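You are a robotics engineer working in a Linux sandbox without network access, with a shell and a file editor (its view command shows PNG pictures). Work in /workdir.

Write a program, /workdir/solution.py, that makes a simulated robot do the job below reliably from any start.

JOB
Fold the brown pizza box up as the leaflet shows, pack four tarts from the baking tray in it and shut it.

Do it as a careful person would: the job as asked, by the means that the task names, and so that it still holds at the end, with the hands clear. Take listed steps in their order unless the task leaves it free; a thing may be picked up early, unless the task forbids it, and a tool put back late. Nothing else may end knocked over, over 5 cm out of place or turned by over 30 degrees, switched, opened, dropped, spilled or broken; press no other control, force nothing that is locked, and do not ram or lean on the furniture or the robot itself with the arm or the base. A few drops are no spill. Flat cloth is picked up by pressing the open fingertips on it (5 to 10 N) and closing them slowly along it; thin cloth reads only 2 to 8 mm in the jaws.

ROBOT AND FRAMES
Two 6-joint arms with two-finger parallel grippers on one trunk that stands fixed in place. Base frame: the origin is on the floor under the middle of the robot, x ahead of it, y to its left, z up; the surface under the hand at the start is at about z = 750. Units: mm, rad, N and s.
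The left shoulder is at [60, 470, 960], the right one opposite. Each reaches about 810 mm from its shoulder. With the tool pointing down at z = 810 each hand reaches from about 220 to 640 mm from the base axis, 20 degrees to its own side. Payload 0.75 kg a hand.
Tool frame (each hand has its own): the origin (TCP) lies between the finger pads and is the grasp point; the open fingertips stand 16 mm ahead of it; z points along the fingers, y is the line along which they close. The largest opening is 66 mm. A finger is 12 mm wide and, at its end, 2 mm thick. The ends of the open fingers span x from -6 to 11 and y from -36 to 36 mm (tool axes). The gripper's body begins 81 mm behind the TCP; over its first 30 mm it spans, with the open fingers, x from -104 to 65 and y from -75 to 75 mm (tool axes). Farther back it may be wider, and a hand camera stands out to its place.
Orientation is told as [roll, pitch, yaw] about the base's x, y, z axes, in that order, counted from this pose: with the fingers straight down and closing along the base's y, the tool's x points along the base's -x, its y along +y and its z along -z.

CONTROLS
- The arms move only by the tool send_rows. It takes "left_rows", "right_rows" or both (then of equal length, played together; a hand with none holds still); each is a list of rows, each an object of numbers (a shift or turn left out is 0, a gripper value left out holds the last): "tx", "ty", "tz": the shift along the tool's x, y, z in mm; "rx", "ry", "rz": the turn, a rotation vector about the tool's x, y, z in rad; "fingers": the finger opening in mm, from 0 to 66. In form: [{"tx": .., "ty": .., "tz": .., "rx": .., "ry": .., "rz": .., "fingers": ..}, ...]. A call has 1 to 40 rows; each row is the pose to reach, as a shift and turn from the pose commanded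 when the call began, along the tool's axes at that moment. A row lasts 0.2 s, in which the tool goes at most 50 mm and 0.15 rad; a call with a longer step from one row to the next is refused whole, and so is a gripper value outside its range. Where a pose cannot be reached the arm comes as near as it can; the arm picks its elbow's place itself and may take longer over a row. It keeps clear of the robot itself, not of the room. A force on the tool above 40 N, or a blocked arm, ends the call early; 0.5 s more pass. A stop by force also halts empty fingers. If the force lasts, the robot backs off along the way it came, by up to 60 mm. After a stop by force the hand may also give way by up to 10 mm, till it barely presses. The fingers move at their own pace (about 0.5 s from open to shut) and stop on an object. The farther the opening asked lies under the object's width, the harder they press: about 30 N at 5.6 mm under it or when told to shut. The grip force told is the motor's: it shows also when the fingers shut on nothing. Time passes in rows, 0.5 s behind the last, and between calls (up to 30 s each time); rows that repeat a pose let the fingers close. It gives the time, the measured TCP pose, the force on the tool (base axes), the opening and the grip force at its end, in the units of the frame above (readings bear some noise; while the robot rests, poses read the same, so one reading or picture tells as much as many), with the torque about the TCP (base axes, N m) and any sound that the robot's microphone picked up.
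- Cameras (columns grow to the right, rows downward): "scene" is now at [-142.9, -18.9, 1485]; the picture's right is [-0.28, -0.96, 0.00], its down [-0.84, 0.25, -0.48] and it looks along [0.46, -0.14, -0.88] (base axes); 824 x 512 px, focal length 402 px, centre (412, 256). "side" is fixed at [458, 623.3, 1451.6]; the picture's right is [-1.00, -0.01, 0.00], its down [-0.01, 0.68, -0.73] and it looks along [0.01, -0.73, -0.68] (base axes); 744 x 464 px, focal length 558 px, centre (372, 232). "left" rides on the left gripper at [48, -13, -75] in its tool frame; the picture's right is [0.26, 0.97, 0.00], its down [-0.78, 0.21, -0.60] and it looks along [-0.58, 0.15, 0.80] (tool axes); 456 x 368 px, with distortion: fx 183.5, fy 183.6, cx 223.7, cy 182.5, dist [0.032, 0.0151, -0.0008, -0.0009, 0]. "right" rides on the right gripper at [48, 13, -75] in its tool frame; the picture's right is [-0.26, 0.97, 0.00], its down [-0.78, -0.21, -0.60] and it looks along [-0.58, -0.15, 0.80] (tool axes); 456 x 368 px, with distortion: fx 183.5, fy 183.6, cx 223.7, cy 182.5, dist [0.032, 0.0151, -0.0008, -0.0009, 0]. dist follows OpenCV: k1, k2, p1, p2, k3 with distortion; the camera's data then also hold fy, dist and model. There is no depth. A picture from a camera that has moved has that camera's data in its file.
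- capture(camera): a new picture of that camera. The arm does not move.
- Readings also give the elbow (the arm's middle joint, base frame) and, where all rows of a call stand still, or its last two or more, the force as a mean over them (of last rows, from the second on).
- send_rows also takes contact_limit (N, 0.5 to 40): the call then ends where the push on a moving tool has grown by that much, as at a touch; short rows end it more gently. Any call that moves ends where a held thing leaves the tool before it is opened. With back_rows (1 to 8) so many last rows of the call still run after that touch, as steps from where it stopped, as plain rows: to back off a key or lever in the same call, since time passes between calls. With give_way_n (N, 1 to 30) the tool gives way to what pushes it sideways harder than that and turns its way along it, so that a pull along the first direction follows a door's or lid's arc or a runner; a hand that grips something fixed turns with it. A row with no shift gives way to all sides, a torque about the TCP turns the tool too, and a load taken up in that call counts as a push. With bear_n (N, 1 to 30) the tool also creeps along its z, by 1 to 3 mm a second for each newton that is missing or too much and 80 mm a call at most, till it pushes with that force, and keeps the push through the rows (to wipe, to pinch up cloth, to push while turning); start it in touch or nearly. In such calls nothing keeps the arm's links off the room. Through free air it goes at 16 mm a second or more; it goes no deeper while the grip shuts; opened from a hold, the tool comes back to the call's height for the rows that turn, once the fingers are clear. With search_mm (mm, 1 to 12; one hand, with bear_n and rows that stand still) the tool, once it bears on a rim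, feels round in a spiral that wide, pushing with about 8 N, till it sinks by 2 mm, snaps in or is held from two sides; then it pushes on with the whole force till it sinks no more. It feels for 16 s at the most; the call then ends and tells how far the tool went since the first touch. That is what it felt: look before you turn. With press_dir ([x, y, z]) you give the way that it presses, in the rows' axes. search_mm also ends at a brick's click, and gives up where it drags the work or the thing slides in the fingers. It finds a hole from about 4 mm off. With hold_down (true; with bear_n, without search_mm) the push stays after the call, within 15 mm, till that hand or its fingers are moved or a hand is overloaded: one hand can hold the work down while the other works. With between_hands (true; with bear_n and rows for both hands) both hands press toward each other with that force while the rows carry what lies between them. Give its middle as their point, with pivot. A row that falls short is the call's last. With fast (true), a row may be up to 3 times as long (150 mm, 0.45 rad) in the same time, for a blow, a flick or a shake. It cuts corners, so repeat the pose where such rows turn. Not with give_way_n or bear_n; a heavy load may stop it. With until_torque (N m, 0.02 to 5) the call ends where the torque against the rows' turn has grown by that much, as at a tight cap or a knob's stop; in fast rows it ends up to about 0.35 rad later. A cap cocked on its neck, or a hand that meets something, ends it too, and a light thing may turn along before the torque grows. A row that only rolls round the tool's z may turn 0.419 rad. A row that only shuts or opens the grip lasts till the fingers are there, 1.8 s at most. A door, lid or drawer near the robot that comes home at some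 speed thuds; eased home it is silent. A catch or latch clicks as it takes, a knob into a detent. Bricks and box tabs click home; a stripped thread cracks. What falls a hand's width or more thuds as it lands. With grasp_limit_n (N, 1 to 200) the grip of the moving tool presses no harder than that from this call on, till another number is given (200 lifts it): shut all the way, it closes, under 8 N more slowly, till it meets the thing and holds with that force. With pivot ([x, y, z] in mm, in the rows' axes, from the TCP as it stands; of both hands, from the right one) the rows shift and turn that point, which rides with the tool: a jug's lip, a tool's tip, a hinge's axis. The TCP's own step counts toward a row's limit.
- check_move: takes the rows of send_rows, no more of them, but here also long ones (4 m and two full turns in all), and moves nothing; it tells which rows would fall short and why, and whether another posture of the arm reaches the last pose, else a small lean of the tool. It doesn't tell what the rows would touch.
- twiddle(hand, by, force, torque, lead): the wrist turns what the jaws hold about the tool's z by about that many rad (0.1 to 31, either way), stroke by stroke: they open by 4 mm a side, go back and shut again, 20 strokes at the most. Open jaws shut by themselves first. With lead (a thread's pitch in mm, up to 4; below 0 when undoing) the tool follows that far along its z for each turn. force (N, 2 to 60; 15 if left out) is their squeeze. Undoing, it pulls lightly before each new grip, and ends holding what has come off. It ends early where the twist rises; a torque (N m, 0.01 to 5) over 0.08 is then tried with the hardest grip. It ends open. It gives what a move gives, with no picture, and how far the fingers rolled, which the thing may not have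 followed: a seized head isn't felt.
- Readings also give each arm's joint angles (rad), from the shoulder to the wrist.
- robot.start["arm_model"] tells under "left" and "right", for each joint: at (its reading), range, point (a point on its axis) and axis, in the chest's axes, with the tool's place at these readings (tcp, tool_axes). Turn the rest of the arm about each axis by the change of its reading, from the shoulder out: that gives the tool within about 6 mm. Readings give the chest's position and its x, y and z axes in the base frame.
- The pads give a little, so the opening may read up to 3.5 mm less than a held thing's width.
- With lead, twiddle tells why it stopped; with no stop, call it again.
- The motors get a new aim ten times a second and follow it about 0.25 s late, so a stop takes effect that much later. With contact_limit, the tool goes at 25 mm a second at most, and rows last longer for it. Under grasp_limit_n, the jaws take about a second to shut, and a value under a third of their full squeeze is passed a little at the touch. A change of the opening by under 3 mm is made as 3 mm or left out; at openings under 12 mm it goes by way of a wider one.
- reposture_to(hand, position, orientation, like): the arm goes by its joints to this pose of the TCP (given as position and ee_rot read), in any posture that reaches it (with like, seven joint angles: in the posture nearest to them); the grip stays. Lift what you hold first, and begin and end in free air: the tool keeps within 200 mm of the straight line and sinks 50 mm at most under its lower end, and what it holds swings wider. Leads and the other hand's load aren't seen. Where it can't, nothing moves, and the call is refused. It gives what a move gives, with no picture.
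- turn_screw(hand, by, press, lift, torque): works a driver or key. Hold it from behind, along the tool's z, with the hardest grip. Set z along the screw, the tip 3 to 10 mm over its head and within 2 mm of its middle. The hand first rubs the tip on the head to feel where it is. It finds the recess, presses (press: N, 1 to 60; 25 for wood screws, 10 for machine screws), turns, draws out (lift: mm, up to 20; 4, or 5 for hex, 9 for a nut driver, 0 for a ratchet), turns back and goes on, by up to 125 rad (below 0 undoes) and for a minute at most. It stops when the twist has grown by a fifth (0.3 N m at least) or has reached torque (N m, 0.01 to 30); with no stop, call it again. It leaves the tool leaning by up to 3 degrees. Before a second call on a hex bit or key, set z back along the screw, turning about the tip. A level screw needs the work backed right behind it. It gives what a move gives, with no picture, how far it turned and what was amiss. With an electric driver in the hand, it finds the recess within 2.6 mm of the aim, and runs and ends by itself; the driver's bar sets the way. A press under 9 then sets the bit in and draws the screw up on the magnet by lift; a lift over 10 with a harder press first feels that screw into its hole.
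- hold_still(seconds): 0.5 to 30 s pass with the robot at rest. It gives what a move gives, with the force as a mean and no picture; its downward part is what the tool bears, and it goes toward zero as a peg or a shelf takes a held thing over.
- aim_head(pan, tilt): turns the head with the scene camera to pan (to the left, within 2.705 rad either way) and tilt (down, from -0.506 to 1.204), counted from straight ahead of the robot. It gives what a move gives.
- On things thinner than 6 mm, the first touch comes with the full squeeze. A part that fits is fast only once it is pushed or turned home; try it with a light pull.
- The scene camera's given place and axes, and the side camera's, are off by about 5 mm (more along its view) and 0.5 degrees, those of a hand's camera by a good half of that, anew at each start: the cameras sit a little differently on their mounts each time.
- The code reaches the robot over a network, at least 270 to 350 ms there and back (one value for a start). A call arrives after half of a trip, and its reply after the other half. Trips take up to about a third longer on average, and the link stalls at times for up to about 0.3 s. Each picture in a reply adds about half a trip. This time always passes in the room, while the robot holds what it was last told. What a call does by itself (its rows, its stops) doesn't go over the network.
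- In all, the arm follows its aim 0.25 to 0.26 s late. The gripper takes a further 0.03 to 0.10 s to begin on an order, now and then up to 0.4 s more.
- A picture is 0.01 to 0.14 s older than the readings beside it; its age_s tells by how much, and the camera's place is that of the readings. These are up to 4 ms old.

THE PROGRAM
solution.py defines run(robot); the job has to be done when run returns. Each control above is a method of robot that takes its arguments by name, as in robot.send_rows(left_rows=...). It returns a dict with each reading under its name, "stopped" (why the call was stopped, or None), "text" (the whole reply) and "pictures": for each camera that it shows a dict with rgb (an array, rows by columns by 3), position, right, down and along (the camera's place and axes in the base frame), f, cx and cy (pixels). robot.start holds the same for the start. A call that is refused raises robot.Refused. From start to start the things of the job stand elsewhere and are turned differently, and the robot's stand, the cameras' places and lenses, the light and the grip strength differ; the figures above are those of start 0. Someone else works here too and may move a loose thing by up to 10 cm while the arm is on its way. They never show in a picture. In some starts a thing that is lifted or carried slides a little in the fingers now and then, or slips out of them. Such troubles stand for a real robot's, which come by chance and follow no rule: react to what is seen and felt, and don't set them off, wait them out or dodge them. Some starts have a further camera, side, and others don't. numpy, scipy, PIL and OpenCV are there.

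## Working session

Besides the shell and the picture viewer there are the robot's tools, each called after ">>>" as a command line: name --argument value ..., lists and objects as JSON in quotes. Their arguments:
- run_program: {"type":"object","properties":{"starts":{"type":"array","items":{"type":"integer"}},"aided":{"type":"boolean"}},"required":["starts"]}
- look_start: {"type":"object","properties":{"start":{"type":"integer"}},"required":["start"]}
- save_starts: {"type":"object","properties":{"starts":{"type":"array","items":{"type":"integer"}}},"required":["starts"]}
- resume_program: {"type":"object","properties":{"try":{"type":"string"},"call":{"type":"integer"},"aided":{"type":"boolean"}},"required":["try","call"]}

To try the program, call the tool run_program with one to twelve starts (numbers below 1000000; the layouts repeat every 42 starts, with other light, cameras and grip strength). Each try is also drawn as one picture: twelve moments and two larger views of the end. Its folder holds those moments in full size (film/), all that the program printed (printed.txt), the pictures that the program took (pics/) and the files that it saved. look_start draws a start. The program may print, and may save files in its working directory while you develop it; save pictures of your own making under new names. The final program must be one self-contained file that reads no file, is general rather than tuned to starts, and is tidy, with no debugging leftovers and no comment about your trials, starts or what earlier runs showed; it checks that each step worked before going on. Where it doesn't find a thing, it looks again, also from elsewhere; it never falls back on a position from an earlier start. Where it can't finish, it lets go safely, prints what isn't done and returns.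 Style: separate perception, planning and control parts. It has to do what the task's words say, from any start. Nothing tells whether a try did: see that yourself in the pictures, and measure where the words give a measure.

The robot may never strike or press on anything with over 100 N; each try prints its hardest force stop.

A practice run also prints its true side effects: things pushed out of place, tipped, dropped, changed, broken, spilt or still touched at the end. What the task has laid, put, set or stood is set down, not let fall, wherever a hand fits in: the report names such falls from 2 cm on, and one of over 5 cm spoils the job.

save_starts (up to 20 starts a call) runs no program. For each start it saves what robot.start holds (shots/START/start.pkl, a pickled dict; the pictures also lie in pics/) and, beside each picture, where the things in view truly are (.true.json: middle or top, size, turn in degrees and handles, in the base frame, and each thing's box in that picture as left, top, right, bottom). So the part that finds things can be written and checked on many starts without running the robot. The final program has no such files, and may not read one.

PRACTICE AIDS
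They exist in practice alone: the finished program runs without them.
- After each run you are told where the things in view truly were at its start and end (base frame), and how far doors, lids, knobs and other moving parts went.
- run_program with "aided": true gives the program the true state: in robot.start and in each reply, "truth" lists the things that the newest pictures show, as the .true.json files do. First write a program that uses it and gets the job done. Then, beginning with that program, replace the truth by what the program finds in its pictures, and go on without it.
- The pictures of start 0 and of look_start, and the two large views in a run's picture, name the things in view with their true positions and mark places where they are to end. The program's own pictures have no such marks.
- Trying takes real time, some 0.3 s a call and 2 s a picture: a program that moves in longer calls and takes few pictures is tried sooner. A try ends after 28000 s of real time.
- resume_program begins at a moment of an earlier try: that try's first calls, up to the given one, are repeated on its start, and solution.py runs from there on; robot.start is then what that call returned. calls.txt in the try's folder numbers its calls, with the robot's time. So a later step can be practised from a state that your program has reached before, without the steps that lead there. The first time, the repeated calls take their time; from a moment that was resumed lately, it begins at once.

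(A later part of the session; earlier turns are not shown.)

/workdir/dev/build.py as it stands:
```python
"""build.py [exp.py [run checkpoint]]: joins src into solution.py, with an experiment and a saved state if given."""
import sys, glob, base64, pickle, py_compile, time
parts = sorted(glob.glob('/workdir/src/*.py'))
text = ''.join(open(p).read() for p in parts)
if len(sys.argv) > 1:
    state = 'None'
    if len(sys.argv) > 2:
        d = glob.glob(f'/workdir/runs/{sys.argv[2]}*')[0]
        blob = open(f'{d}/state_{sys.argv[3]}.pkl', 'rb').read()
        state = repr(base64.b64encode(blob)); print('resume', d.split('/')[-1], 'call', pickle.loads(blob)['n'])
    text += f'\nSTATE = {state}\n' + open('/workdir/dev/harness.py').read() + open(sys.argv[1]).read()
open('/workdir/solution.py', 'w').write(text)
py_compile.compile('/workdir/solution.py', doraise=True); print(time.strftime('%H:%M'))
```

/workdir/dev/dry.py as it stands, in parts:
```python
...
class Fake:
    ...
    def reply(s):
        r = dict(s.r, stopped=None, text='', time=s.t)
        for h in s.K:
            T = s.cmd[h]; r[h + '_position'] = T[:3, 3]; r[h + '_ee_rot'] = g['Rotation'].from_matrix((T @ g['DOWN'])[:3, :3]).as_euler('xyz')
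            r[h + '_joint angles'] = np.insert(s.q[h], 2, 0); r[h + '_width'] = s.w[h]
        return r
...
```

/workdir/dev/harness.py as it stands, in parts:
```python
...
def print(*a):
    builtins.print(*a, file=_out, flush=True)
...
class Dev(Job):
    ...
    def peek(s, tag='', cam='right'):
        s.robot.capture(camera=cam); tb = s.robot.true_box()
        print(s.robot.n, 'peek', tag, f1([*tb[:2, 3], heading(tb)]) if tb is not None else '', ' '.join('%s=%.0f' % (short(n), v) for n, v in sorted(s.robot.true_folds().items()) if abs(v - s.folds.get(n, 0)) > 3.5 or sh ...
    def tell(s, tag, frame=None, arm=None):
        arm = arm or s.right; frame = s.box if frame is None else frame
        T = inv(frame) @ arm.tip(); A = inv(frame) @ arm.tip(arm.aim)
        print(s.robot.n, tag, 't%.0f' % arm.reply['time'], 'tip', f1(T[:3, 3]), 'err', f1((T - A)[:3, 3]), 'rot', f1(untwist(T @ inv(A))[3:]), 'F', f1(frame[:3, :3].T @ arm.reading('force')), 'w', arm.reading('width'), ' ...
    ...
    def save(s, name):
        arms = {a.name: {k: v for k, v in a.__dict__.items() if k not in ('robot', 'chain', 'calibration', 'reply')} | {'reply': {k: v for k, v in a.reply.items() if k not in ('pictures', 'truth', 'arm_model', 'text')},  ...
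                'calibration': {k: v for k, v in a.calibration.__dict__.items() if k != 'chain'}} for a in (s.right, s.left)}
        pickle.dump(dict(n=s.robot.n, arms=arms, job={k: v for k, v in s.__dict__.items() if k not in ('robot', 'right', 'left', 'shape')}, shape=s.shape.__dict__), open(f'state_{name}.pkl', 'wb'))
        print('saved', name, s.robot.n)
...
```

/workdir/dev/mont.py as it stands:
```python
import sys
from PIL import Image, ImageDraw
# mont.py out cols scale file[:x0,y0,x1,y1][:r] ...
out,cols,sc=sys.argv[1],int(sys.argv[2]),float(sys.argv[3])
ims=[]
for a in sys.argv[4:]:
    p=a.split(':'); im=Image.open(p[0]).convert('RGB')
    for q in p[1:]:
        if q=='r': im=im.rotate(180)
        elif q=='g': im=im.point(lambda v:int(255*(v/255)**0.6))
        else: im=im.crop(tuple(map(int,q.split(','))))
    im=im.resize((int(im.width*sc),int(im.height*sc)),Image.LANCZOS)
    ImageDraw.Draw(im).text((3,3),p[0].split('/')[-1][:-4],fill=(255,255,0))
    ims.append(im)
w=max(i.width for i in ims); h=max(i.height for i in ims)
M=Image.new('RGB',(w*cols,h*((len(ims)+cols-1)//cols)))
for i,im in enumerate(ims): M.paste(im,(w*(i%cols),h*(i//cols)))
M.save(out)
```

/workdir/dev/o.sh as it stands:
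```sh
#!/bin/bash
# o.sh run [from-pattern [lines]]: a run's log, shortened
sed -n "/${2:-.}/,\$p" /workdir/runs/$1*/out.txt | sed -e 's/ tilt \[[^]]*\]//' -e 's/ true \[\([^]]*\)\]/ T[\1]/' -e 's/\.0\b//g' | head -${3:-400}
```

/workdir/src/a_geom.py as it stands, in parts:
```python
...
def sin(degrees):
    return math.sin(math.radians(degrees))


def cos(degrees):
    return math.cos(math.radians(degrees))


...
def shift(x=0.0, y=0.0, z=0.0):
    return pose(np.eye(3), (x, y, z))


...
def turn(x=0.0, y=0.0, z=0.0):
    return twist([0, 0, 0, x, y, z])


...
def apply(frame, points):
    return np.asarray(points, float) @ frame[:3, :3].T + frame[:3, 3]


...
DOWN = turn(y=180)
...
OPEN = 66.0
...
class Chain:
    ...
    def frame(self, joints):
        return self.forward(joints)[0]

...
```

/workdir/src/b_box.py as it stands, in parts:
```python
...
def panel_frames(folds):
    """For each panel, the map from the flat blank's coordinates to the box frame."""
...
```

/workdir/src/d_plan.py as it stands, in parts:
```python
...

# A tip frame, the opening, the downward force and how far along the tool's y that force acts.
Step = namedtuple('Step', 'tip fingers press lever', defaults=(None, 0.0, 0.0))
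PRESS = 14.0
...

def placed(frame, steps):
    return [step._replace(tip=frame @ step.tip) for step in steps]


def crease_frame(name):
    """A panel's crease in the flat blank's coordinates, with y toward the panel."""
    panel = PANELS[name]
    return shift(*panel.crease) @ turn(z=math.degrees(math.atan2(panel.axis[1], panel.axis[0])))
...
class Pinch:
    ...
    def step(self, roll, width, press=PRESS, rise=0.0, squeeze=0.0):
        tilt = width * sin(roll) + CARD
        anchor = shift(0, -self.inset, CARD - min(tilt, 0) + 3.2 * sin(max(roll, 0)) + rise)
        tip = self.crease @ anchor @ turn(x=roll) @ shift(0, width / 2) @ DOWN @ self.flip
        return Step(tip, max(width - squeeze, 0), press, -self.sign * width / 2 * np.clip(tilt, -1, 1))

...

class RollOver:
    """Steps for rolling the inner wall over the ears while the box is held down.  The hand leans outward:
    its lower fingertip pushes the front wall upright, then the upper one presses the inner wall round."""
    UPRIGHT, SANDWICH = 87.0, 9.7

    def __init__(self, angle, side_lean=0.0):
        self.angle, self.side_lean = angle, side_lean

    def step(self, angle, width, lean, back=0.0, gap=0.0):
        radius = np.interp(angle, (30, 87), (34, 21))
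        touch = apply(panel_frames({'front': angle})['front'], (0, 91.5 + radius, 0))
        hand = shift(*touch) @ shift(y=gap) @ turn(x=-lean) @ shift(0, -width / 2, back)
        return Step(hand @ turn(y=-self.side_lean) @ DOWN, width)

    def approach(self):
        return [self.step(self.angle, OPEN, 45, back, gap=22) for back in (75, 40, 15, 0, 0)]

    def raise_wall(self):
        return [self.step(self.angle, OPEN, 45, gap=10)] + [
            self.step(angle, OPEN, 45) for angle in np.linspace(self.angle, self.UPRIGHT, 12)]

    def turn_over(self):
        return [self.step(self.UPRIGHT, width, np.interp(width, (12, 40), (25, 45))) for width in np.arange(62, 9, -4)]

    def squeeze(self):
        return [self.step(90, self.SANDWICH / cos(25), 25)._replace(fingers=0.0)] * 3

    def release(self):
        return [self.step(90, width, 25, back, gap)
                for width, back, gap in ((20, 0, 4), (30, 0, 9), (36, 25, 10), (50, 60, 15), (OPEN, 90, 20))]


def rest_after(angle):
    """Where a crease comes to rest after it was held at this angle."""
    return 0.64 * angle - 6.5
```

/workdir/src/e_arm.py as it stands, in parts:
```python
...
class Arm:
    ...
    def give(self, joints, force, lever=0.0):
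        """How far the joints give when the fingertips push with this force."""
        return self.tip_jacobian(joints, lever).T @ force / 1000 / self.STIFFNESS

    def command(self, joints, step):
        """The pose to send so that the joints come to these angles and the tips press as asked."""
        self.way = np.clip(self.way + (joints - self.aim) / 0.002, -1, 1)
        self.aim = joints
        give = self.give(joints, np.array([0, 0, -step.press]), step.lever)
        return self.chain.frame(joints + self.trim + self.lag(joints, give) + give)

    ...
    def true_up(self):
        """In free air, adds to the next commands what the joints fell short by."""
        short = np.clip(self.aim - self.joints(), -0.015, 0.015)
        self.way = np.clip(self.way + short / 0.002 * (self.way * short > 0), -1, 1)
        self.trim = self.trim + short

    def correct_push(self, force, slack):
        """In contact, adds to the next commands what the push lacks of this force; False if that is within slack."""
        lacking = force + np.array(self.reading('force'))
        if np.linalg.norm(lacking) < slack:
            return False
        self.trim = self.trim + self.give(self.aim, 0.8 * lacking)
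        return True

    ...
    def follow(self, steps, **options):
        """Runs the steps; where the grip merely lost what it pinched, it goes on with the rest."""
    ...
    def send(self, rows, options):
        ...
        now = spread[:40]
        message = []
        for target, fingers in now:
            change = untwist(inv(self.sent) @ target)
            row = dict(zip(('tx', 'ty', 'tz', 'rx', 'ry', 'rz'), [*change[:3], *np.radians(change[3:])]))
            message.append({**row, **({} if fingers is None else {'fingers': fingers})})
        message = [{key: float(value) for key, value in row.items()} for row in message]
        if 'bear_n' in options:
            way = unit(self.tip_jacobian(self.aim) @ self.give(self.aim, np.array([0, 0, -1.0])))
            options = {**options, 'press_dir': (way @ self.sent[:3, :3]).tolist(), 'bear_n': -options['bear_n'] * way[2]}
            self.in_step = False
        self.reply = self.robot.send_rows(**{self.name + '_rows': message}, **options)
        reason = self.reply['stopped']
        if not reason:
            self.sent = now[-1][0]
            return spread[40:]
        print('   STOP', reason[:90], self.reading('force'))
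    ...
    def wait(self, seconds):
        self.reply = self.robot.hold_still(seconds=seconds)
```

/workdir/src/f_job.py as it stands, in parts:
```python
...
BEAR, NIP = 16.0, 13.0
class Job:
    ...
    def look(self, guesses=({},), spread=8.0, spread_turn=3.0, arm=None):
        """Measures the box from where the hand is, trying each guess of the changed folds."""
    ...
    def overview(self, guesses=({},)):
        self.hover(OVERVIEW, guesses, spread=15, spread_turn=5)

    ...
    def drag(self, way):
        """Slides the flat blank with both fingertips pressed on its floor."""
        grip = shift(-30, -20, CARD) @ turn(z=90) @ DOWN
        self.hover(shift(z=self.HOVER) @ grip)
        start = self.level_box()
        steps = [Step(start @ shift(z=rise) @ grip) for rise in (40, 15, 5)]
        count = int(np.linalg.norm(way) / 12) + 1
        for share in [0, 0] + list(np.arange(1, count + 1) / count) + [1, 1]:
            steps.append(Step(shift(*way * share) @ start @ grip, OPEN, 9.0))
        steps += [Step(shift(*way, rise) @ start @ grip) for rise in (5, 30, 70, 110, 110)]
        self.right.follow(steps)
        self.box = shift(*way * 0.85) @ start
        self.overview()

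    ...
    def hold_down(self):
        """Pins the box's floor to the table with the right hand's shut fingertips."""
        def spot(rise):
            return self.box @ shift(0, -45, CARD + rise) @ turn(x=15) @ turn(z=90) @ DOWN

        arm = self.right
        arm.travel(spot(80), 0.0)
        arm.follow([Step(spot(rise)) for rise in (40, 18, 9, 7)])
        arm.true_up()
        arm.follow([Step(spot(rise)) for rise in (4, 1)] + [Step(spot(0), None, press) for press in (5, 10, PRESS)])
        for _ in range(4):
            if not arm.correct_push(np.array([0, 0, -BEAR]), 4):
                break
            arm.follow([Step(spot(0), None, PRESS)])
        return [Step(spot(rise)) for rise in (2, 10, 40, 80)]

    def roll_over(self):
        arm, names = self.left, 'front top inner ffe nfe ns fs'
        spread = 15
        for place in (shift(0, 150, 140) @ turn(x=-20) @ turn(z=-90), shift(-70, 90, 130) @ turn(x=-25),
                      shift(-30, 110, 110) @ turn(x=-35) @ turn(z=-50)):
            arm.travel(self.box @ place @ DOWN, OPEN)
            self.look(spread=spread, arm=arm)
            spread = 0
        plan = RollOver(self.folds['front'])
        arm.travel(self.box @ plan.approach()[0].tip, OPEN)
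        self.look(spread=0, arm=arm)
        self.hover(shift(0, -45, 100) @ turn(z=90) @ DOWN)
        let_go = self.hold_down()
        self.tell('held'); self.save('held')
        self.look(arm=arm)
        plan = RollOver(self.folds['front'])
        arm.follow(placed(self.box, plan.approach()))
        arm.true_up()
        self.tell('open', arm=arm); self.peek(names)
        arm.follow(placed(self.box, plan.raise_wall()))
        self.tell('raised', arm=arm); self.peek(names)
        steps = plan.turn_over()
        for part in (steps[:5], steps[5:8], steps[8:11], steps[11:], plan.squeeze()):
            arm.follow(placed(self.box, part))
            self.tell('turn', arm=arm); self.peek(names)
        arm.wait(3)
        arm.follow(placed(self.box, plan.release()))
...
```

View /workdir/v/m.png

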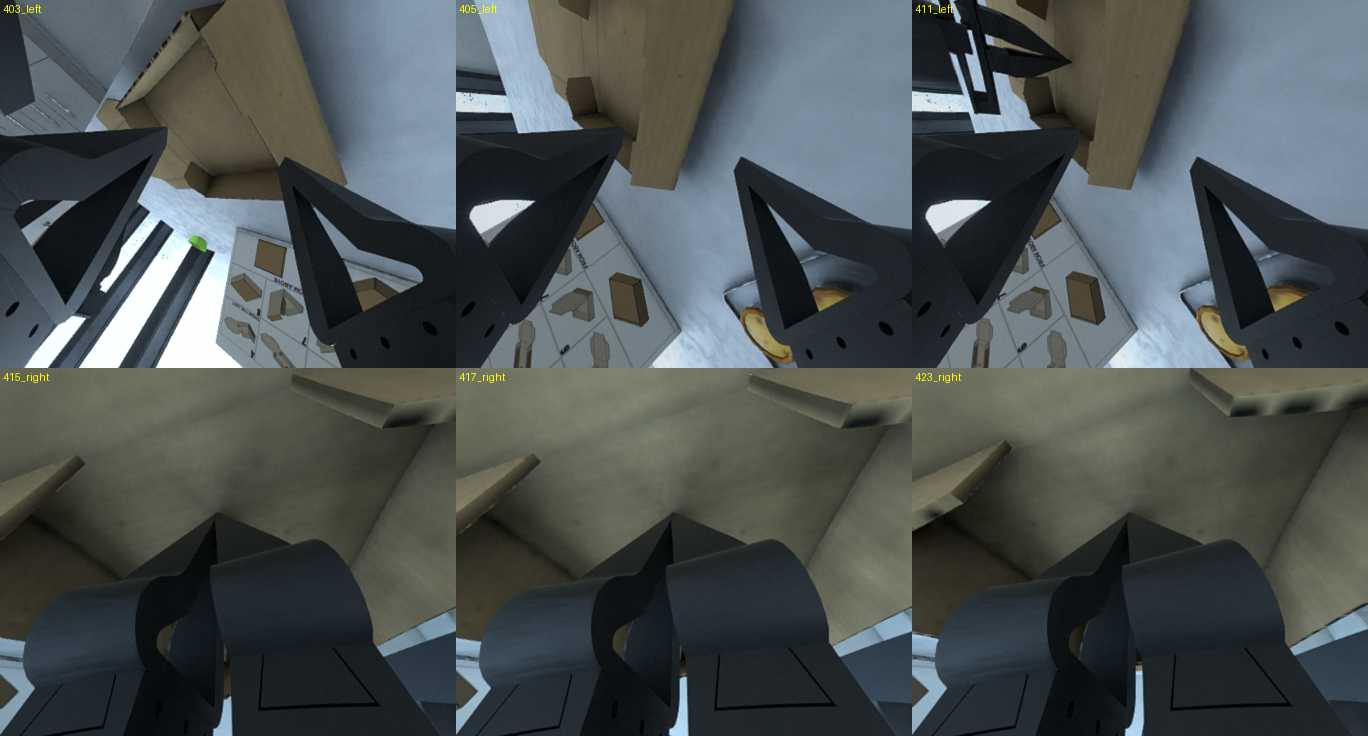

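```bash
cd /workdir && python3 - <<'E'
p='src/d_plan.py'; s=open(p).read()
s=s.replace("""# A tip frame, the opening, the downward force and how far along the tool's y that force acts.
Step = namedtuple('Step', 'tip fingers press lever', defaults=(None, 0.0, 0.0))""","""# A tip frame, the opening, the force to push with and how far along the tool's y that force acts.
Step = namedtuple('Step', 'tip fingers push lever', defaults=(None, np.zeros(3), 0.0))""")
s=s.replace("""def placed(frame, steps):
    return [step._replace(tip=frame @ step.tip) for step in steps]
""","""def placed(frame, steps):
    return [step._replace(tip=frame @ step.tip, push=frame[:3, :3] @ step.push) for step in steps]


def downward(force):
    return np.array([0, 0, -force])
""")
s=s.replace("return Step(tip, max(width - squeeze, 0), press,","return Step(tip, max(width - squeeze, 0), downward(press),")
a=s.index('class RollOver:'); b=s.index('def rest_after')
s=s[:a]+'''class RollOver:
    """Steps for rolling the inner wall over the ears while the box is held down.  The hand leans outward:
    its lower fingertip pushes the front wall upright, then the upper one presses the inner wall round."""
    UPRIGHT, OUTER, INNER, TORQUE = 88.0, 37.0, 28.0, 110.0

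    def __init__(self, folds, side_lean=0.0):
        self.folds, self.side_lean = folds, side_lean

    def hand(self, lower_tip, width, lean, back=0.0):
        return shift(*lower_tip) @ turn(x=-lean) @ shift(0, -width / 2, back) @ turn(y=-self.side_lean) @ DOWN

    def wall_push(self, angle, torque=0.0, gap=0.0, back=0.0):
        wall = panel_frames({'front': angle})['front']
        lean = np.interp(angle, (40, self.UPRIGHT), (45, 30))
        tip = self.hand(apply(wall, (0, 91.5 + self.OUTER, 0)) + (0, gap, 0), OPEN, lean, back)
        return Step(tip, OPEN, wall[:3, 2] * torque / self.OUTER, OPEN / 2)

    def approach(self):
        return [self.wall_push(self.folds['front'], 0, 22, back) for back in (75, 40, 15, 0, 0)]

    def raise_wall(self):
        start = self.folds['front']
        return [self.wall_push(start, 0, 10)] + [self.wall_push(angle, min(3.5 * (angle - start), self.TORQUE))
                                                 for angle in np.linspace(start, self.UPRIGHT, 12)]

    def wall_turn(self, share, clear=0.0):
        folds = {name: self.folds[name] + share * (90 - self.folds[name]) for name in ('top', 'inner')}
        wall = panel_frames({'front': self.UPRIGHT, **folds})['inner']
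        upper = apply(wall, (0, 146.4 + self.INNER, 0))
        lean, span = np.interp(share, (0, 0.5), (30, 20)), 94 - upper[1]
        lower = upper + (0, span, -span * sin(lean) / cos(lean))
        push = (wall[:3, 2] * self.TORQUE / self.INNER * np.interp(share, (0, 0.3, 0.8, 1), (0, 1, 1, 0))
                + np.array([0, -1, 0]) * self.TORQUE / self.OUTER * np.interp(share, (0.3, 0.7), (1, 0)))
        width = span / cos(lean) + clear
        return Step(self.hand(lower, width, lean), width, push)

    def turn_over(self):
        return ([self.wall_turn(0, clear) for clear in (20, 15, 10, 5)]
                + [self.wall_turn(share) for share in np.linspace(0, 1, 16)])

    def squeeze(self):
        return [self.wall_turn(1)._replace(fingers=0.0)] * 3

    def release(self):
        tip = self.wall_turn(1).tip
        return [Step(tip @ shift(z=-back), width) for width, back in ((20, 0), (30, 0), (36, 25), (50, 60), (OPEN, 90))]


'''+s[b:]
open(p,'w').write(s)
p='src/e_arm.py'; s=open(p).read()
s=s.replace("self.give(joints, np.array([0, 0, -step.press]), step.lever)","self.give(joints, step.push, step.lever)")
s=s.replace("self.give(self.aim, np.array([0, 0, -1.0]))","self.give(self.aim, downward(1.0))")
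s=s.replace('''    def correct_push(''','''    def hold_to(self, step, slack=2.0):
        """Repeats a step, each time with what the joints fell short by, till the tips are there; False if never."""
        for _ in range(4):
            if np.linalg.norm((self.tip() - step.tip)[:3, 3]) < slack:
                return True
            self.true_up()
            self.follow([step] * 2)
        return False

    def correct_push(''')
open(p,'w').write(s)
p='src/f_job.py'; s=open(p).read()
s=s.replace("OPEN, 9.0))","OPEN, downward(9)))")
s=s.replace("Step(spot(0), None, press) for","Step(spot(0), None, downward(press)) for").replace("Step(spot(0), None, PRESS)","Step(spot(0), None, downward(PRESS))").replace("np.array([0, 0, -BEAR]), 4","downward(BEAR), 4")
s=s.replace("RollOver(self.folds['front'])","RollOver(self.folds)")
s=s.replace("""        self.look(arm=arm)
        plan = RollOver""","""        self.turn_over()
        self.right.follow(let_go)
        self.overview([{'front': 90, 'top': 90, 'inner': 90}, {'front': 50, 'top': 45, 'inner': 60}])

    def turn_over(self):
        arm, names = self.left, 'front top inner ffe nfe ns fs'
        self.look(arm=arm)
        plan = RollOver""")
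a=s.index("        self.tell('open', arm=arm)")
s=s[:a]+'''        steps = placed(self.box, plan.raise_wall())
        arm.follow(steps)
        self.tell('raised', arm=arm); self.peek(names)
        arm.hold_to(steps[-1])
        self.tell('raised', arm=arm); self.peek(names)
        steps = plan.turn_over()
        for part in (steps[:5], steps[5:9], steps[9:12], steps[12:16], steps[16:], plan.squeeze()):
            arm.follow(placed(self.box, part))
            self.tell('turn', arm=arm); self.peek(names)
        arm.wait(3)
        arm.follow(placed(self.box, plan.release()))
        self.peek(names)
'''
open(p,'w').write(s)
E
cat > dev/x2.py <<'E'
def exp(j):
    j.turn_over(); j.save('front')
E
python3 dev/build.py dev/x2.py 028 held && python3 dev/dry.py 0
```

```text
resume 028_start0 call 356
20:01
   !! out of reach left [0.93 1.24 0.41 0.21 1.25 0.93] 0.013079434975708182
   !! out of reach left [0.93 1.26 0.37 0.2  1.28 0.94] 0.0035627688959891657
   !! out of reach left [0.92 1.23 0.41 0.2  1.26 0.93] 0.004191004617709382
sim time 25.599999999999977
```

>>> resume_program --try "028_start0" --call 356 --aided true

```text
start 0: the program ran to its end; ended at 781 s after 21 calls; force stops 0; side effects: tart box is still touched; picture: runs/029_start0/film.png
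truly, at the start (base frame, mm): brown pizza box middle [438.0, -149.0, 751.0], turned 156.0 degrees; tart middle [501.0, 224.0, 764.0], turned 87.0 degrees; brown pizza box inside top [438.0, -150.0, 753.0], turned 156.0 degrees; tart middle [564.0, 124.0, 764.0], turned 37.0 degrees; tart middle [583.0, 206.0, 764.0], turned 137.0 degrees; tart middle [482.0, 143.0, 764.0], turned -13.0 degrees; baking tray middle [532.0, 174.0, 754.0], turned -13.0 degrees; brown pizza box right front ear middle [385.0, 3.0, 751.0], turned to -0.0 degrees (shut 90.0, open 0.0); brown pizza box right side middle [337.0, -104.0, 751.0], turned to 0.0 degrees (shut 90.0, open 0.0); red towel middle [416.0, 440.0, 771.0], its own corners [[446.0, 491.0, 751.0], [460.0, 377.0, 751.0], [414.0, 402.0, 787.0], [389.0, 546.0, 751.0]], 27% lying open; brown pizza box right back ear middle [291.0, -209.0, 751.0], turned to 0.0 degrees (shut 90.0, open 0.0); brown pizza box inner wall middle [508.0, 7.0, 751.0], turned to 0.0 degrees (shut 90.0, open 0.0); brown pizza box wall top middle [497.0, -18.0, 751.0], turned to -0.0 degrees (shut 90.0, open 0.0); brown pizza box front wall middle [486.0, -43.0, 751.0], turned to -0.0 degrees (shut 90.0, open 0.0); brown pizza box back wall middle [391.0, -255.0, 751.0], turned to -0.0 degrees (shut 90.0, open 0.0); brown pizza box right lid wing middle [253.0, -317.0, 751.0], turned to 0.0 degrees (shut 90.0, open 0.0)
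truly, at the end (base frame, mm): brown pizza box middle [401.0, -166.0, 751.0], turned 180.0 degrees; tart middle [501.0, 224.0, 764.0], turned 87.0 degrees; brown pizza box inside top [401.0, -167.0, 753.0], turned 180.0 degrees; tart middle [564.0, 124.0, 764.0], turned 37.0 degrees; tart middle [583.0, 206.0, 764.0], turned 137.0 degrees; tart middle [482.0, 143.0, 764.0], turned -13.0 degrees; brown pizza box inner wall middle [401.0, -65.0, 805.0], turned to 72.3 degrees (shut 90.0, open 0.0); brown pizza box back wall middle [401.0, -281.0, 752.0], turned to 0.2 degrees (shut 90.0, open 0.0); brown pizza box wall top middle [401.0, -44.0, 793.0], turned to 33.4 degrees (shut 90.0, open 0.0); brown pizza box right back ear middle [337.0, -257.0, 779.0], turned to 82.3 degrees (shut 90.0, open 0.0); brown pizza box left back ear middle [464.0, -257.0, 779.0], turned to 83.9 degrees (shut 90.0, open 0.0); brown pizza box front wall middle [401.0, -59.0, 770.0], turned to 51.3 degrees (shut 90.0, open 0.0); brown pizza box right side middle [311.0, -165.0, 775.0], turned to 81.2 degrees (shut 90.0, open 0.0); brown pizza box left side middle [491.0, -166.0, 775.0], turned to 81.2 degrees (shut 90.0, open 0.0); brown pizza box left front ear middle [462.0, -74.0, 780.0], turned to 82.8 degrees (shut 90.0, open 0.0); brown pizza box right front ear middle [340.0, -74.0, 780.0], turned to 84.5 degrees (shut 90.0, open 0.0)
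truly, parts that move: brown pizza box right front ear turns from 90 (shut) to 0 (open) degrees: -0 at the start, -0 to 93.7 on the way, 84.5 at the end; brown pizza box right side turns from 90 (shut) to 0 (open) degrees: 0 at the start, 0 to 87.4 on the way, 81.2 at the end; brown pizza box right back ear turns from 90 (shut) to 0 (open) degrees: 0 at the start, 0 to 82.5 on the way, 82.3 at the end; brown pizza box inner wall turns from 90 (shut) to 0 (open) degrees: 0 at the start, 0 to 121.6 on the way, 72.3 at the end; brown pizza box wall top turns from 90 (shut) to 0 (open) degrees: -0 at the start, -0 to 48.4 on the way, 33.4 at the end; brown pizza box front wall turns from 90 (shut) to 0 (open) degrees: -0 at the start, -0 to 90.9 on the way, 51.3 at the end; brown pizza box back wall turns from 90 (shut) to 0 (open) degrees: -0 at the start, -0.3 to 0.2 on the way, 0.2 at the end; brown pizza box right lid wing turns from 90 (shut) to 0 (open) degrees: 0 at the start, 0 to 0.2 on the way, 0.2 at the end
```

```bash
cd /workdir && dev/o.sh 029
```

```text
357 look 125/22 box [403.4 -166.7 749.8 -0.2] T[401 -165 0] top=26(33) inner=66(59)
359 raised t759 tip [1.8 67.2 55.1] err [1.8 1.6 0.3] rot [-0.2 -0.4 0.3] F [-4.1 9 2.6] w 66 g 0.1
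360 peek front top inner ffe nfe ns fs [401 -165 0] ffe=93 fs=79 front=86 inner=59 nfe=89 ns=80 top=31
361 raised t760 tip [1.6 65.8 55] err [1.6 0.2 0.1] rot [0.2 -0.2 -0.1] F [-2.7 8.1 3.5] w 66 g 0.1
362 peek front top inner ffe nfe ns fs [401 -165 0] ffe=94 fs=79 front=88 inner=59 nfe=90 ns=80 top=30
363 turn t763 tip [2.4 76.2 46.4] err [2.4 -1.6 -1] rot [0.1 -0 -0.2] F [6.6 -4.2 0.2] w 37.8 g 1.2
364 peek front top inner ffe nfe ns fs [401 -166 0] ffe=92 fs=80 front=89 inner=65 nfe=92 ns=80 top=29
365 turn t765 tip [2 75.7 42.8] err [2 -2.3 5.9] rot [-0.2 0.1 0.2] F [-3 7.3 9.3] w 36 g 1.7
366 peek front top inner ffe nfe ns fs [401 -166 0] ffe=93 fs=81 front=91 inner=81 nfe=93 ns=81 top=24
367 turn t768 tip [2.4 78.4 38.7] err [2.4 -1.3 8.3] rot [-0.4 -0.2 0.2] F [-3.7 4.9 10.2] w 31.5 g 4
368 peek front top inner ffe nfe ns fs [401 -166 0] ffe=90 fs=82 front=88 inner=94 nfe=90 ns=82 top=26
369 turn t770 tip [0.9 81.5 31.1] err [0.9 -2.2 8.2] rot [-0.5 -0.3 -0.2] F [1.5 -2.9 1.6] w 24.6 g 13.3
370 peek front top inner ffe nfe ns fs [401 -166 0] ffe=89 fs=85 front=89 inner=108 nfe=89 ns=85 top=35
371 turn t773 tip [0.9 84.6 29.2] err [0.9 -4.4 9.3] rot [-0.7 -0.2 -0.2] F [3.9 -4.6 5.5] w 17.1 g 21
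372 peek front top inner ffe nfe ns fs [401 -166 0] ffe=90 fs=86 front=89 inner=115 nfe=90 ns=86 top=45
373 turn t775 tip [0.9 85.6 28.7] err [0.9 -3.3 8.9] rot [-0.5 -0.2 -0.2] F [0.1 -0.7 0.4] w 14.1 g 30.1
374 peek front top inner ffe nfe ns fs [401 -166 0] ffe=90 fs=87 front=90 inner=121 nfe=90 ns=87 top=46
377 peek front top inner ffe nfe ns fs [401 -166 0] ffe=83 fs=81 front=51 inner=72 nfe=84 ns=81 top=33
saved front 377
saved end 377
real 32 s
```

```bash
cd /workdir && python3 - <<'E'
p='src/d_plan.py'; s=open(p).read()
s=s.replace("""        push = (wall[:3, 2] * self.TORQUE / self.INNER * np.interp(share, (0, 0.3, 0.8, 1), (0, 1, 1, 0))
                + np.array([0, -1, 0]) * self.TORQUE / self.OUTER * np.interp(share, (0.3, 0.7), (1, 0)))
""","""        push = np.array([0, np.interp(share, (0, 0.7), (-3, 0)), np.interp(share, (0, 0.3, 0.8, 1), (0, -6, -6, -3))])
""")
s=s.replace("lean, span = np.interp(share, (0, 0.5), (30, 20)), 94 - upper[1]","lean, span = np.interp(share, (0, 0.5), (30, 25)), 94 - upper[1]")
s=s.replace("""        return [self.wall_turn(1)._replace(fingers=0.0)] * 3
""","""        return [self.wall_turn(1)._replace(fingers=0.0, push=downward(1))] * 3
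""")
open(p,'w').write(s)
p='src/f_job.py'; s=open(p).read()
a=s.index("        steps = plan.turn_over()\n")
s=s[:a]+'''        steps = plan.turn_over()
        for part in (steps[:9], steps[9:14], steps[14:]):
            arm.follow(placed(self.box, part), grasp_limit_n=12)
            self.tell('turn', arm=arm); self.peek(names)
        self.save('turned')
        self.right.follow([Step(shift(z=rise) @ self.right.tip(self.right.aim)) for rise in (2, 10, 40, 80)])
        self.tell('free', arm=arm); self.peek(names)
        arm.follow(placed(self.box, plan.squeeze()), grasp_limit_n=200)
        self.tell('squeezed', arm=arm); self.peek(names); print(arm.reply['text']); self.peek(names, 'side')
        self.save('squeezed')
        arm.follow(placed(self.box, plan.release()))
        self.peek(names)
'''
open(p,'w').write(s)
E
python3 dev/build.py dev/x2.py 028 held && python3 dev/dry.py 0
```

```text
resume 028_start0 call 356
20:07
sim time 22.499999999999975
```

>>> resume_program --try "028_start0" --call 356 --aided true

```text
start 0: the program ran to its end; ended at 779 s after 20 calls; force stops 0; side effects: none; picture: runs/030_start0/film.png
truly, at the start (base frame, mm): brown pizza box middle [438.0, -149.0, 751.0], turned 156.0 degrees; tart middle [501.0, 224.0, 764.0], turned 87.0 degrees; brown pizza box inside top [438.0, -150.0, 753.0], turned 156.0 degrees; tart middle [564.0, 124.0, 764.0], turned 37.0 degrees; tart middle [583.0, 206.0, 764.0], turned 137.0 degrees; tart middle [482.0, 143.0, 764.0], turned -13.0 degrees; baking tray middle [532.0, 174.0, 754.0], turned -13.0 degrees; brown pizza box right front ear middle [385.0, 3.0, 751.0], turned to -0.0 degrees (shut 90.0, open 0.0); brown pizza box right side middle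 [337.0, -104.0, 751.0], turned to 0.0 degrees (shut 90.0, open 0.0); red towel middle [416.0, 440.0, 771.0], its own corners [[446.0, 491.0, 751.0], [460.0, 377.0, 751.0], [414.0, 402.0, 787.0], [389.0, 546.0, 751.0]], 27% lying open; brown pizza box right back ear middle [291.0, -209.0, 751.0], turned to 0.0 degrees (shut 90.0, open 0.0); brown pizza box inner wall middle [508.0, 7.0, 751.0], turned to 0.0 degrees (shut 90.0, open 0.0); brown pizza box wall top middle [497.0, -18.0, 751.0], turned to -0.0 degrees (shut 90.0, open 0.0); brown pizza box front wall middle [486.0, -43.0, 751.0], turned to -0.0 degrees (shut 90.0, open 0.0); brown pizza box back wall middle [391.0, -255.0, 751.0], turned to -0.0 degrees (shut 90.0, open 0.0); brown pizza box right lid wing middle [253.0, -317.0, 751.0], turned to 0.0 degrees (shut 90.0, open 0.0)
truly, at the end (base frame, mm): brown pizza box middle [400.0, -168.0, 751.0], turned 179.0 degrees; tart middle [501.0, 224.0, 764.0], turned 87.0 degrees; brown pizza box inside top [400.0, -169.0, 753.0], turned 179.0 degrees; tart middle [564.0, 124.0, 764.0], turned 37.0 degrees; tart middle [583.0, 206.0, 764.0], turned 137.0 degrees; tart middle [482.0, 143.0, 764.0], turned -13.0 degrees; brown pizza box inner wall middle [401.0, -67.0, 805.0], turned to 72.4 degrees (shut 90.0, open 0.0); brown pizza box wall top middle [401.0, -45.0, 792.0], turned to 33.4 degrees (shut 90.0, open 0.0); brown pizza box front wall middle [401.0, -61.0, 770.0], turned to 50.8 degrees (shut 90.0, open 0.0); brown pizza box left back ear middle [462.0, -259.0, 779.0], turned to 83.9 degrees (shut 90.0, open 0.0); brown pizza box right back ear middle [335.0, -258.0, 779.0], turned to 82.3 degrees (shut 90.0, open 0.0); brown pizza box right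 front ear middle [339.0, -76.0, 780.0], turned to 84.5 degrees (shut 90.0, open 0.0); brown pizza box left side middle [490.0, -169.0, 775.0], turned to 81.2 degrees (shut 90.0, open 0.0); brown pizza box back wall middle [398.0, -283.0, 752.0], turned to 0.0 degrees (shut 90.0, open 0.0); brown pizza box right side middle [309.0, -166.0, 775.0], turned to 81.2 degrees (shut 90.0, open 0.0); brown pizza box lid middle [397.0, -394.0, 752.0], turned to -0.0 degrees (shut 90.0, open 0.0)
truly, parts that move: brown pizza box right front ear turns from 90 (shut) to 0 (open) degrees: -0 at the start, -0 to 92 on the way, 84.5 at the end; brown pizza box right side turns from 90 (shut) to 0 (open) degrees: 0 at the start, 0 to 87.4 on the way, 81.2 at the end; brown pizza box right back ear turns from 90 (shut) to 0 (open) degrees: 0 at the start, 0 to 82.3 on the way, 82.3 at the end; brown pizza box inner wall turns from 90 (shut) to 0 (open) degrees: 0 at the start, 0 to 122 on the way, 72.4 at the end; brown pizza box wall top turns from 90 (shut) to 0 (open) degrees: -0 at the start, -0 to 53.9 on the way, 33.4 at the end; brown pizza box front wall turns from 90 (shut) to 0 (open) degrees: -0 at the start, -0 to 90.6 on the way, 50.8 at the end; brown pizza box back wall turns from 90 (shut) to 0 (open) degrees: -0 at the start, -5.6 to 0.1 on the way, 0 at the end; brown pizza box right lid wing turns from 90 (shut) to 0 (open) degrees: 0 at the start, 0 to 0 on the way, 0 at the end
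```

```bash
cd /workdir && dev/o.sh 030; python3 dev/mont.py v/m.png 1 2 $(ls runs/030_start0/pics/*side.png | tail -1):250,60,650,330
```

```text
357 look 131/17 box [403.4 -166.6 749.8 -0.2] T[401 -165 0] top=25(33) inner=67(59)
359 raised t759 tip [2.2 68 54.7] err [2.2 2.4 -0.1] rot [-0 0.1 0.5] F [-3.7 9.3 1.7] w 66 g 0.1
360 peek front top inner ffe nfe ns fs [401 -165 0] ffe=91 fs=79 front=84 inner=59 nfe=88 ns=80 top=32
361 raised t760 tip [1.9 65.9 54.5] err [1.9 0.3 -0.4] rot [0.1 0.1 0.1] F [-4.6 9 1.5] w 66 g 0.1
362 peek front top inner ffe nfe ns fs [401 -165 0] ffe=94 fs=79 front=88 inner=59 nfe=90 ns=80 top=30
   STOP stopped in row 9 (left hand): the held thing left the tool; the commanded pose is now the  [3.1, -4.2, 4.3]
364 turn t765 tip [1.1 76.6 38.6] err [1.1 -1.4 2.6] rot [0.1 -0.1 -0.2] F [1.8 -0.6 2.2] w 36.3 g 1.4
365 peek front top inner ffe nfe ns fs [401 -166 0] ffe=92 fs=82 front=90 inner=86 nfe=92 ns=82 top=25
366 turn t768 tip [2 78.9 37.7] err [2 -2.6 12.8] rot [-0.3 -0.9 -0.5] F [0.1 3.7 4.4] w 30.3 g 9.7
367 peek front top inner ffe nfe ns fs [402 -167 0] ffe=89 fs=82 front=88 inner=96 nfe=89 ns=82 top=26
368 turn t770 tip [2.2 80.5 36.6] err [2.2 -8.5 17.3] rot [-1.5 -1.1 -0.5] F [4.4 -6.8 3.5] w 25.5 g 10
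369 peek front top inner ffe nfe ns fs [402 -167 0] ffe=89 fs=84 front=89 inner=102 nfe=89 ns=84 top=29
saved turned 369
370 free t770 tip [2.2 80.5 36.6] err [2.2 -8.5 17.3] rot [-1.5 -1.1 -0.5] F [4.4 -6.8 3.5] w 25.5 g 10
371 peek front top inner ffe nfe ns fs [401 -167 -1] ffe=89 fs=85 front=89 inner=106 nfe=89 ns=85 top=34
372 squeezed t776 tip [2.4 83 35.1] err [2.4 -6 15.7] rot [-1.3 -1.2 -0.6] F [3.3 -4.3 -1] w 15.9 g 20.1
373 peek front top inner ffe nfe ns fs [402 -171 -1] ffe=90 fs=86 front=89 inner=114 nfe=90 ns=86 top=44
time: 775.5
left_position: [405.3, -73.2, 797.5]
left_ee_rot: [-0.438, 0.014, 0.018]
left_force: [3.3, -4.3, -1]
left_mean force: [2.81, -3.24, -1.16]
left_ft_torque: [0.21, 0.04, -0.06]
left_width: 15.9
left_grasp_force: 20.1
left_joint angles: [0.923, 1.025, 0, 0.838, 0.326, 0.949, 0.796]
left_elbow: [233, 240.9, 1065]
right_position: [410.2, -213.7, 868.3]
right_ee_rot: [0.014, -0.32, 1.529]
right_force: [0.5, 0.1, -1.9]
right_mean force: [-0.02, 0.22, -2.23]
right_ft_torque: [0.05, -0.09, -0.05]
right_width: 0
right_grasp_force: 23.5
right_joint angles: [0.504, 0.323, 0, 1.841, 0.372, 0.855, -1.255]
right_elbow: [193, -397, 1226]
left joints allow a turn about the tool's z of: [3.84, -2.269]
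chest position: [0.1, 0.1, 960.1]
chest axes: [[1, 0, 0], [0, 1, 0], [0, 0, 1]]
head pan, tilt: [-0.286, 1.07]
374 peek front top inner ffe nfe ns fs [401 -175 -1] back=-6 ffe=90 fs=87 front=91 inner=122 nfe=90 ns=87 top=54
saved squeezed 374
376 peek front top inner ffe nfe ns fs [400 -168 -1] ffe=83 fs=81 front=51 inner=72 nfe=84 ns=81 top=33
saved front 376
saved end 376
real 26 s
```

View /workdir/v/m.png

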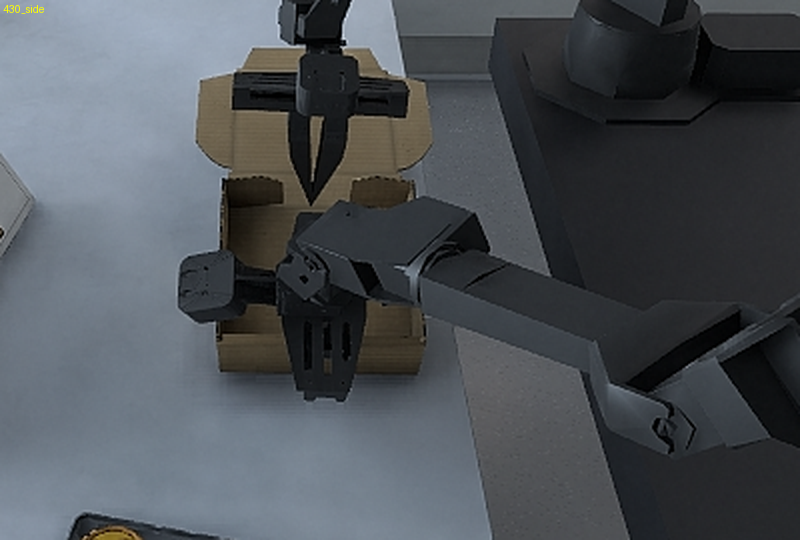

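```bash
cd /workdir && cat > dev/x2.py <<'E'
def exp(j):
    arm, names = j.left, 'front top inner ffe nfe ns fs'
    def rep(t): j.tell(t, arm=arm); j.peek(names, 'side')
    arm.wait(3); rep('waited')
    plan = RollOver(j.folds); tip = j.box @ plan.wall_turn(1).tip
    for w in (18, 22):
        arm.follow([Step(tip, w, downward(3))] * 3); rep('eased')
    arm.follow([Step(tip, 0.0, downward(3))] * 3); arm.wait(3); rep('again')
    arm.follow([Step(tip, 0.0, downward(10))] * 3); arm.wait(1); rep('pressed')
    arm.follow([Step(tip @ turn(x=a), 0.0, downward(10)) for a in (-4, -8, -12, -12)]); arm.wait(1); rep('rolled')
    arm.follow([Step(tip @ turn(x=a), 0.0, downward(10)) for a in (-6, 0, 6, 12, 12)]); arm.wait(1); rep('rolled')
    print(arm.reply['text'][-300:])
    arm.follow(placed(j.box, plan.release())); rep('off')
E
python3 dev/build.py dev/x2.py 030 squeezed && python3 dev/dry.py 0
```

```text
resume 030_start0 call 374
20:10
FAILURE a pose is out of the left arm's reach
FAILURE a pose is out of the left arm's reach
sim time 15.000000000000002
```

>>> resume_program --try "030_start0" --call 374 --aided true

```text
start 0: the program ran to its end; ended at 796 s after 12 calls; force stops 0; side effects: tart box front is still touched; tart box inner is still touched; picture: runs/031_start0/film.png
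truly, at the start (base frame, mm): brown pizza box middle [438.0, -149.0, 751.0], turned 156.0 degrees; tart middle [501.0, 224.0, 764.0], turned 87.0 degrees; brown pizza box inside top [438.0, -150.0, 753.0], turned 156.0 degrees; tart middle [564.0, 124.0, 764.0], turned 37.0 degrees; tart middle [583.0, 206.0, 764.0], turned 137.0 degrees; tart middle [482.0, 143.0, 764.0], turned -13.0 degrees; baking tray middle [532.0, 174.0, 754.0], turned -13.0 degrees; brown pizza box right front ear middle [385.0, 3.0, 751.0], turned to -0.0 degrees (shut 90.0, open 0.0); brown pizza box right side middle [337.0, -104.0, 751.0], turned to 0.0 degrees (shut 90.0, open 0.0); red towel middle [416.0, 440.0, 771.0], its own corners [[446.0, 491.0, 751.0], [460.0, 377.0, 751.0], [414.0, 402.0, 787.0], [389.0, 546.0, 751.0]], 27% lying open; brown pizza box right back ear middle [291.0, -209.0, 751.0], turned to 0.0 degrees (shut 90.0, open 0.0); brown pizza box inner wall middle [508.0, 7.0, 751.0], turned to 0.0 degrees (shut 90.0, open 0.0); brown pizza box wall top middle [497.0, -18.0, 751.0], turned to -0.0 degrees (shut 90.0, open 0.0); brown pizza box front wall middle [486.0, -43.0, 751.0], turned to -0.0 degrees (shut 90.0, open 0.0); brown pizza box back wall middle [391.0, -255.0, 751.0], turned to -0.0 degrees (shut 90.0, open 0.0); brown pizza box right lid wing middle [253.0, -317.0, 751.0], turned to 0.0 degrees (shut 90.0, open 0.0)
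truly, at the end (base frame, mm): brown pizza box middle [399.0, -175.0, 790.0], turned 179.0 degrees; tart middle [501.0, 224.0, 764.0], turned 87.0 degrees; brown pizza box inside top [399.0, -176.0, 792.0], turned 179.0 degrees; tart middle [564.0, 124.0, 764.0], turned 37.0 degrees; tart middle [583.0, 206.0, 764.0], turned 137.0 degrees; tart middle [482.0, 143.0, 764.0], turned -13.0 degrees; brown pizza box wall top middle [402.0, -74.0, 798.0], turned to 60.5 degrees (shut 90.0, open 0.0); brown pizza box inner wall middle [401.0, -86.0, 779.0], turned to 119.0 degrees (shut 90.0, open 0.0); brown pizza box front wall middle [401.0, -82.0, 773.0], turned to 90.5 degrees (shut 90.0, open 0.0); brown pizza box left back ear middle [457.0, -248.0, 852.0], turned to 83.8 degrees (shut 90.0, open 0.0); brown pizza box right front ear middle [343.0, -83.0, 775.0], turned to 90.0 degrees (shut 90.0, open 0.0); brown pizza box back wall middle [396.0, -280.0, 839.0], turned to -2.5 degrees (shut 90.0, open 0.0); brown pizza box right back ear middle [337.0, -246.0, 852.0], turned to 82.2 degrees (shut 90.0, open 0.0); brown pizza box left side middle [486.0, -167.0, 812.0], turned to 88.5 degrees (shut 90.0, open 0.0); brown pizza box right side middle [312.0, -162.0, 812.0], turned to 88.5 degrees (shut 90.0, open 0.0); brown pizza box lid middle [394.0, -382.0, 880.0], turned to -1.3 degrees (shut 90.0, open 0.0)
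truly, parts that move: brown pizza box right front ear turns from 90 (shut) to 0 (open) degrees: -0 at the start, -0 to 92 on the way, 90 at the end; brown pizza box right side turns from 90 (shut) to 0 (open) degrees: 0 at the start, 0 to 88.5 on the way, 88.5 at the end; brown pizza box right back ear turns from 90 (shut) to 0 (open) degrees: 0 at the start, 0 to 82.3 on the way, 82.2 at the end; brown pizza box inner wall turns from 90 (shut) to 0 (open) degrees: 0 at the start, 0 to 122 on the way, 119 at the end; brown pizza box wall top turns from 90 (shut) to 0 (open) degrees: -0 at the start, -0 to 60.5 on the way, 60.5 at the end; brown pizza box front wall turns from 90 (shut) to 0 (open) degrees: -0 at the start, -0 to 90.6 on the way, 90.5 at the end; brown pizza box back wall turns from 90 (shut) to 0 (open) degrees: -0 at the start, -5.6 to 0.1 on the way, -2.5 at the end; brown pizza box right lid wing turns from 90 (shut) to 0 (open) degrees: 0 at the start, 0 to 0 on the way, 0 at the end
FAILURE a pose is out of the left arm's reach
```

```bash
cd /workdir && dev/o.sh 031
```

```text
375 waited t780 tip [2 83 36.1] err [2 -6 16.7] rot [-1.3 -1 -0.7] F [-0.6 0.6 -1.5] w 8.1 g 23.7
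376 peek front top inner ffe nfe ns fs [400 -175 -1] ffe=90 fs=88 front=90 inner=120 nfe=90 ns=88 top=59
377 eased t783 tip [3.6 83.2 35.8] err [3.6 -5.8 16.4] rot [-1.3 -1.5 -0.5] F [-1.5 1.9 1.8] w 17.7 g 4
378 peek front top inner ffe nfe ns fs [402 -168 -1] ffe=89 fs=88 front=88 inner=107 nfe=89 ns=88 top=44
379 eased t785 tip [3.2 82.9 37.2] err [3.2 -6.1 17.8] rot [-1.2 -1.3 -0.4] F [-0.5 0.9 2] w 21.9 g 1.2
380 peek front top inner ffe nfe ns fs [402 -168 -1] ffe=89 fs=88 front=86 inner=96 nfe=89 ns=88 top=43
382 again t791 tip [2.5 83.1 37.5] err [2.5 -5.8 18.2] rot [-1 -1.2 -1.1] F [-3 3.9 0.1] w 8.1 g 27.4
383 peek front top inner ffe nfe ns fs [400 -177 -2] ffe=90 fs=88 front=90 inner=120 nfe=90 ns=88 top=60
385 pressed t795 tip [1.1 84.8 33.6] err [1.1 -4.2 14.2] rot [-0.8 -0.9 -1.1] F [-0.3 0.2 9.6] w 8.1 g 27.3
386 peek front top inner ffe nfe ns fs [399 -175 -1] ffe=90 fs=88 front=90 inner=119 nfe=90 ns=88 top=60
FAILURE a pose is out of the left arm's reach
saved end 386
real 15 s
```

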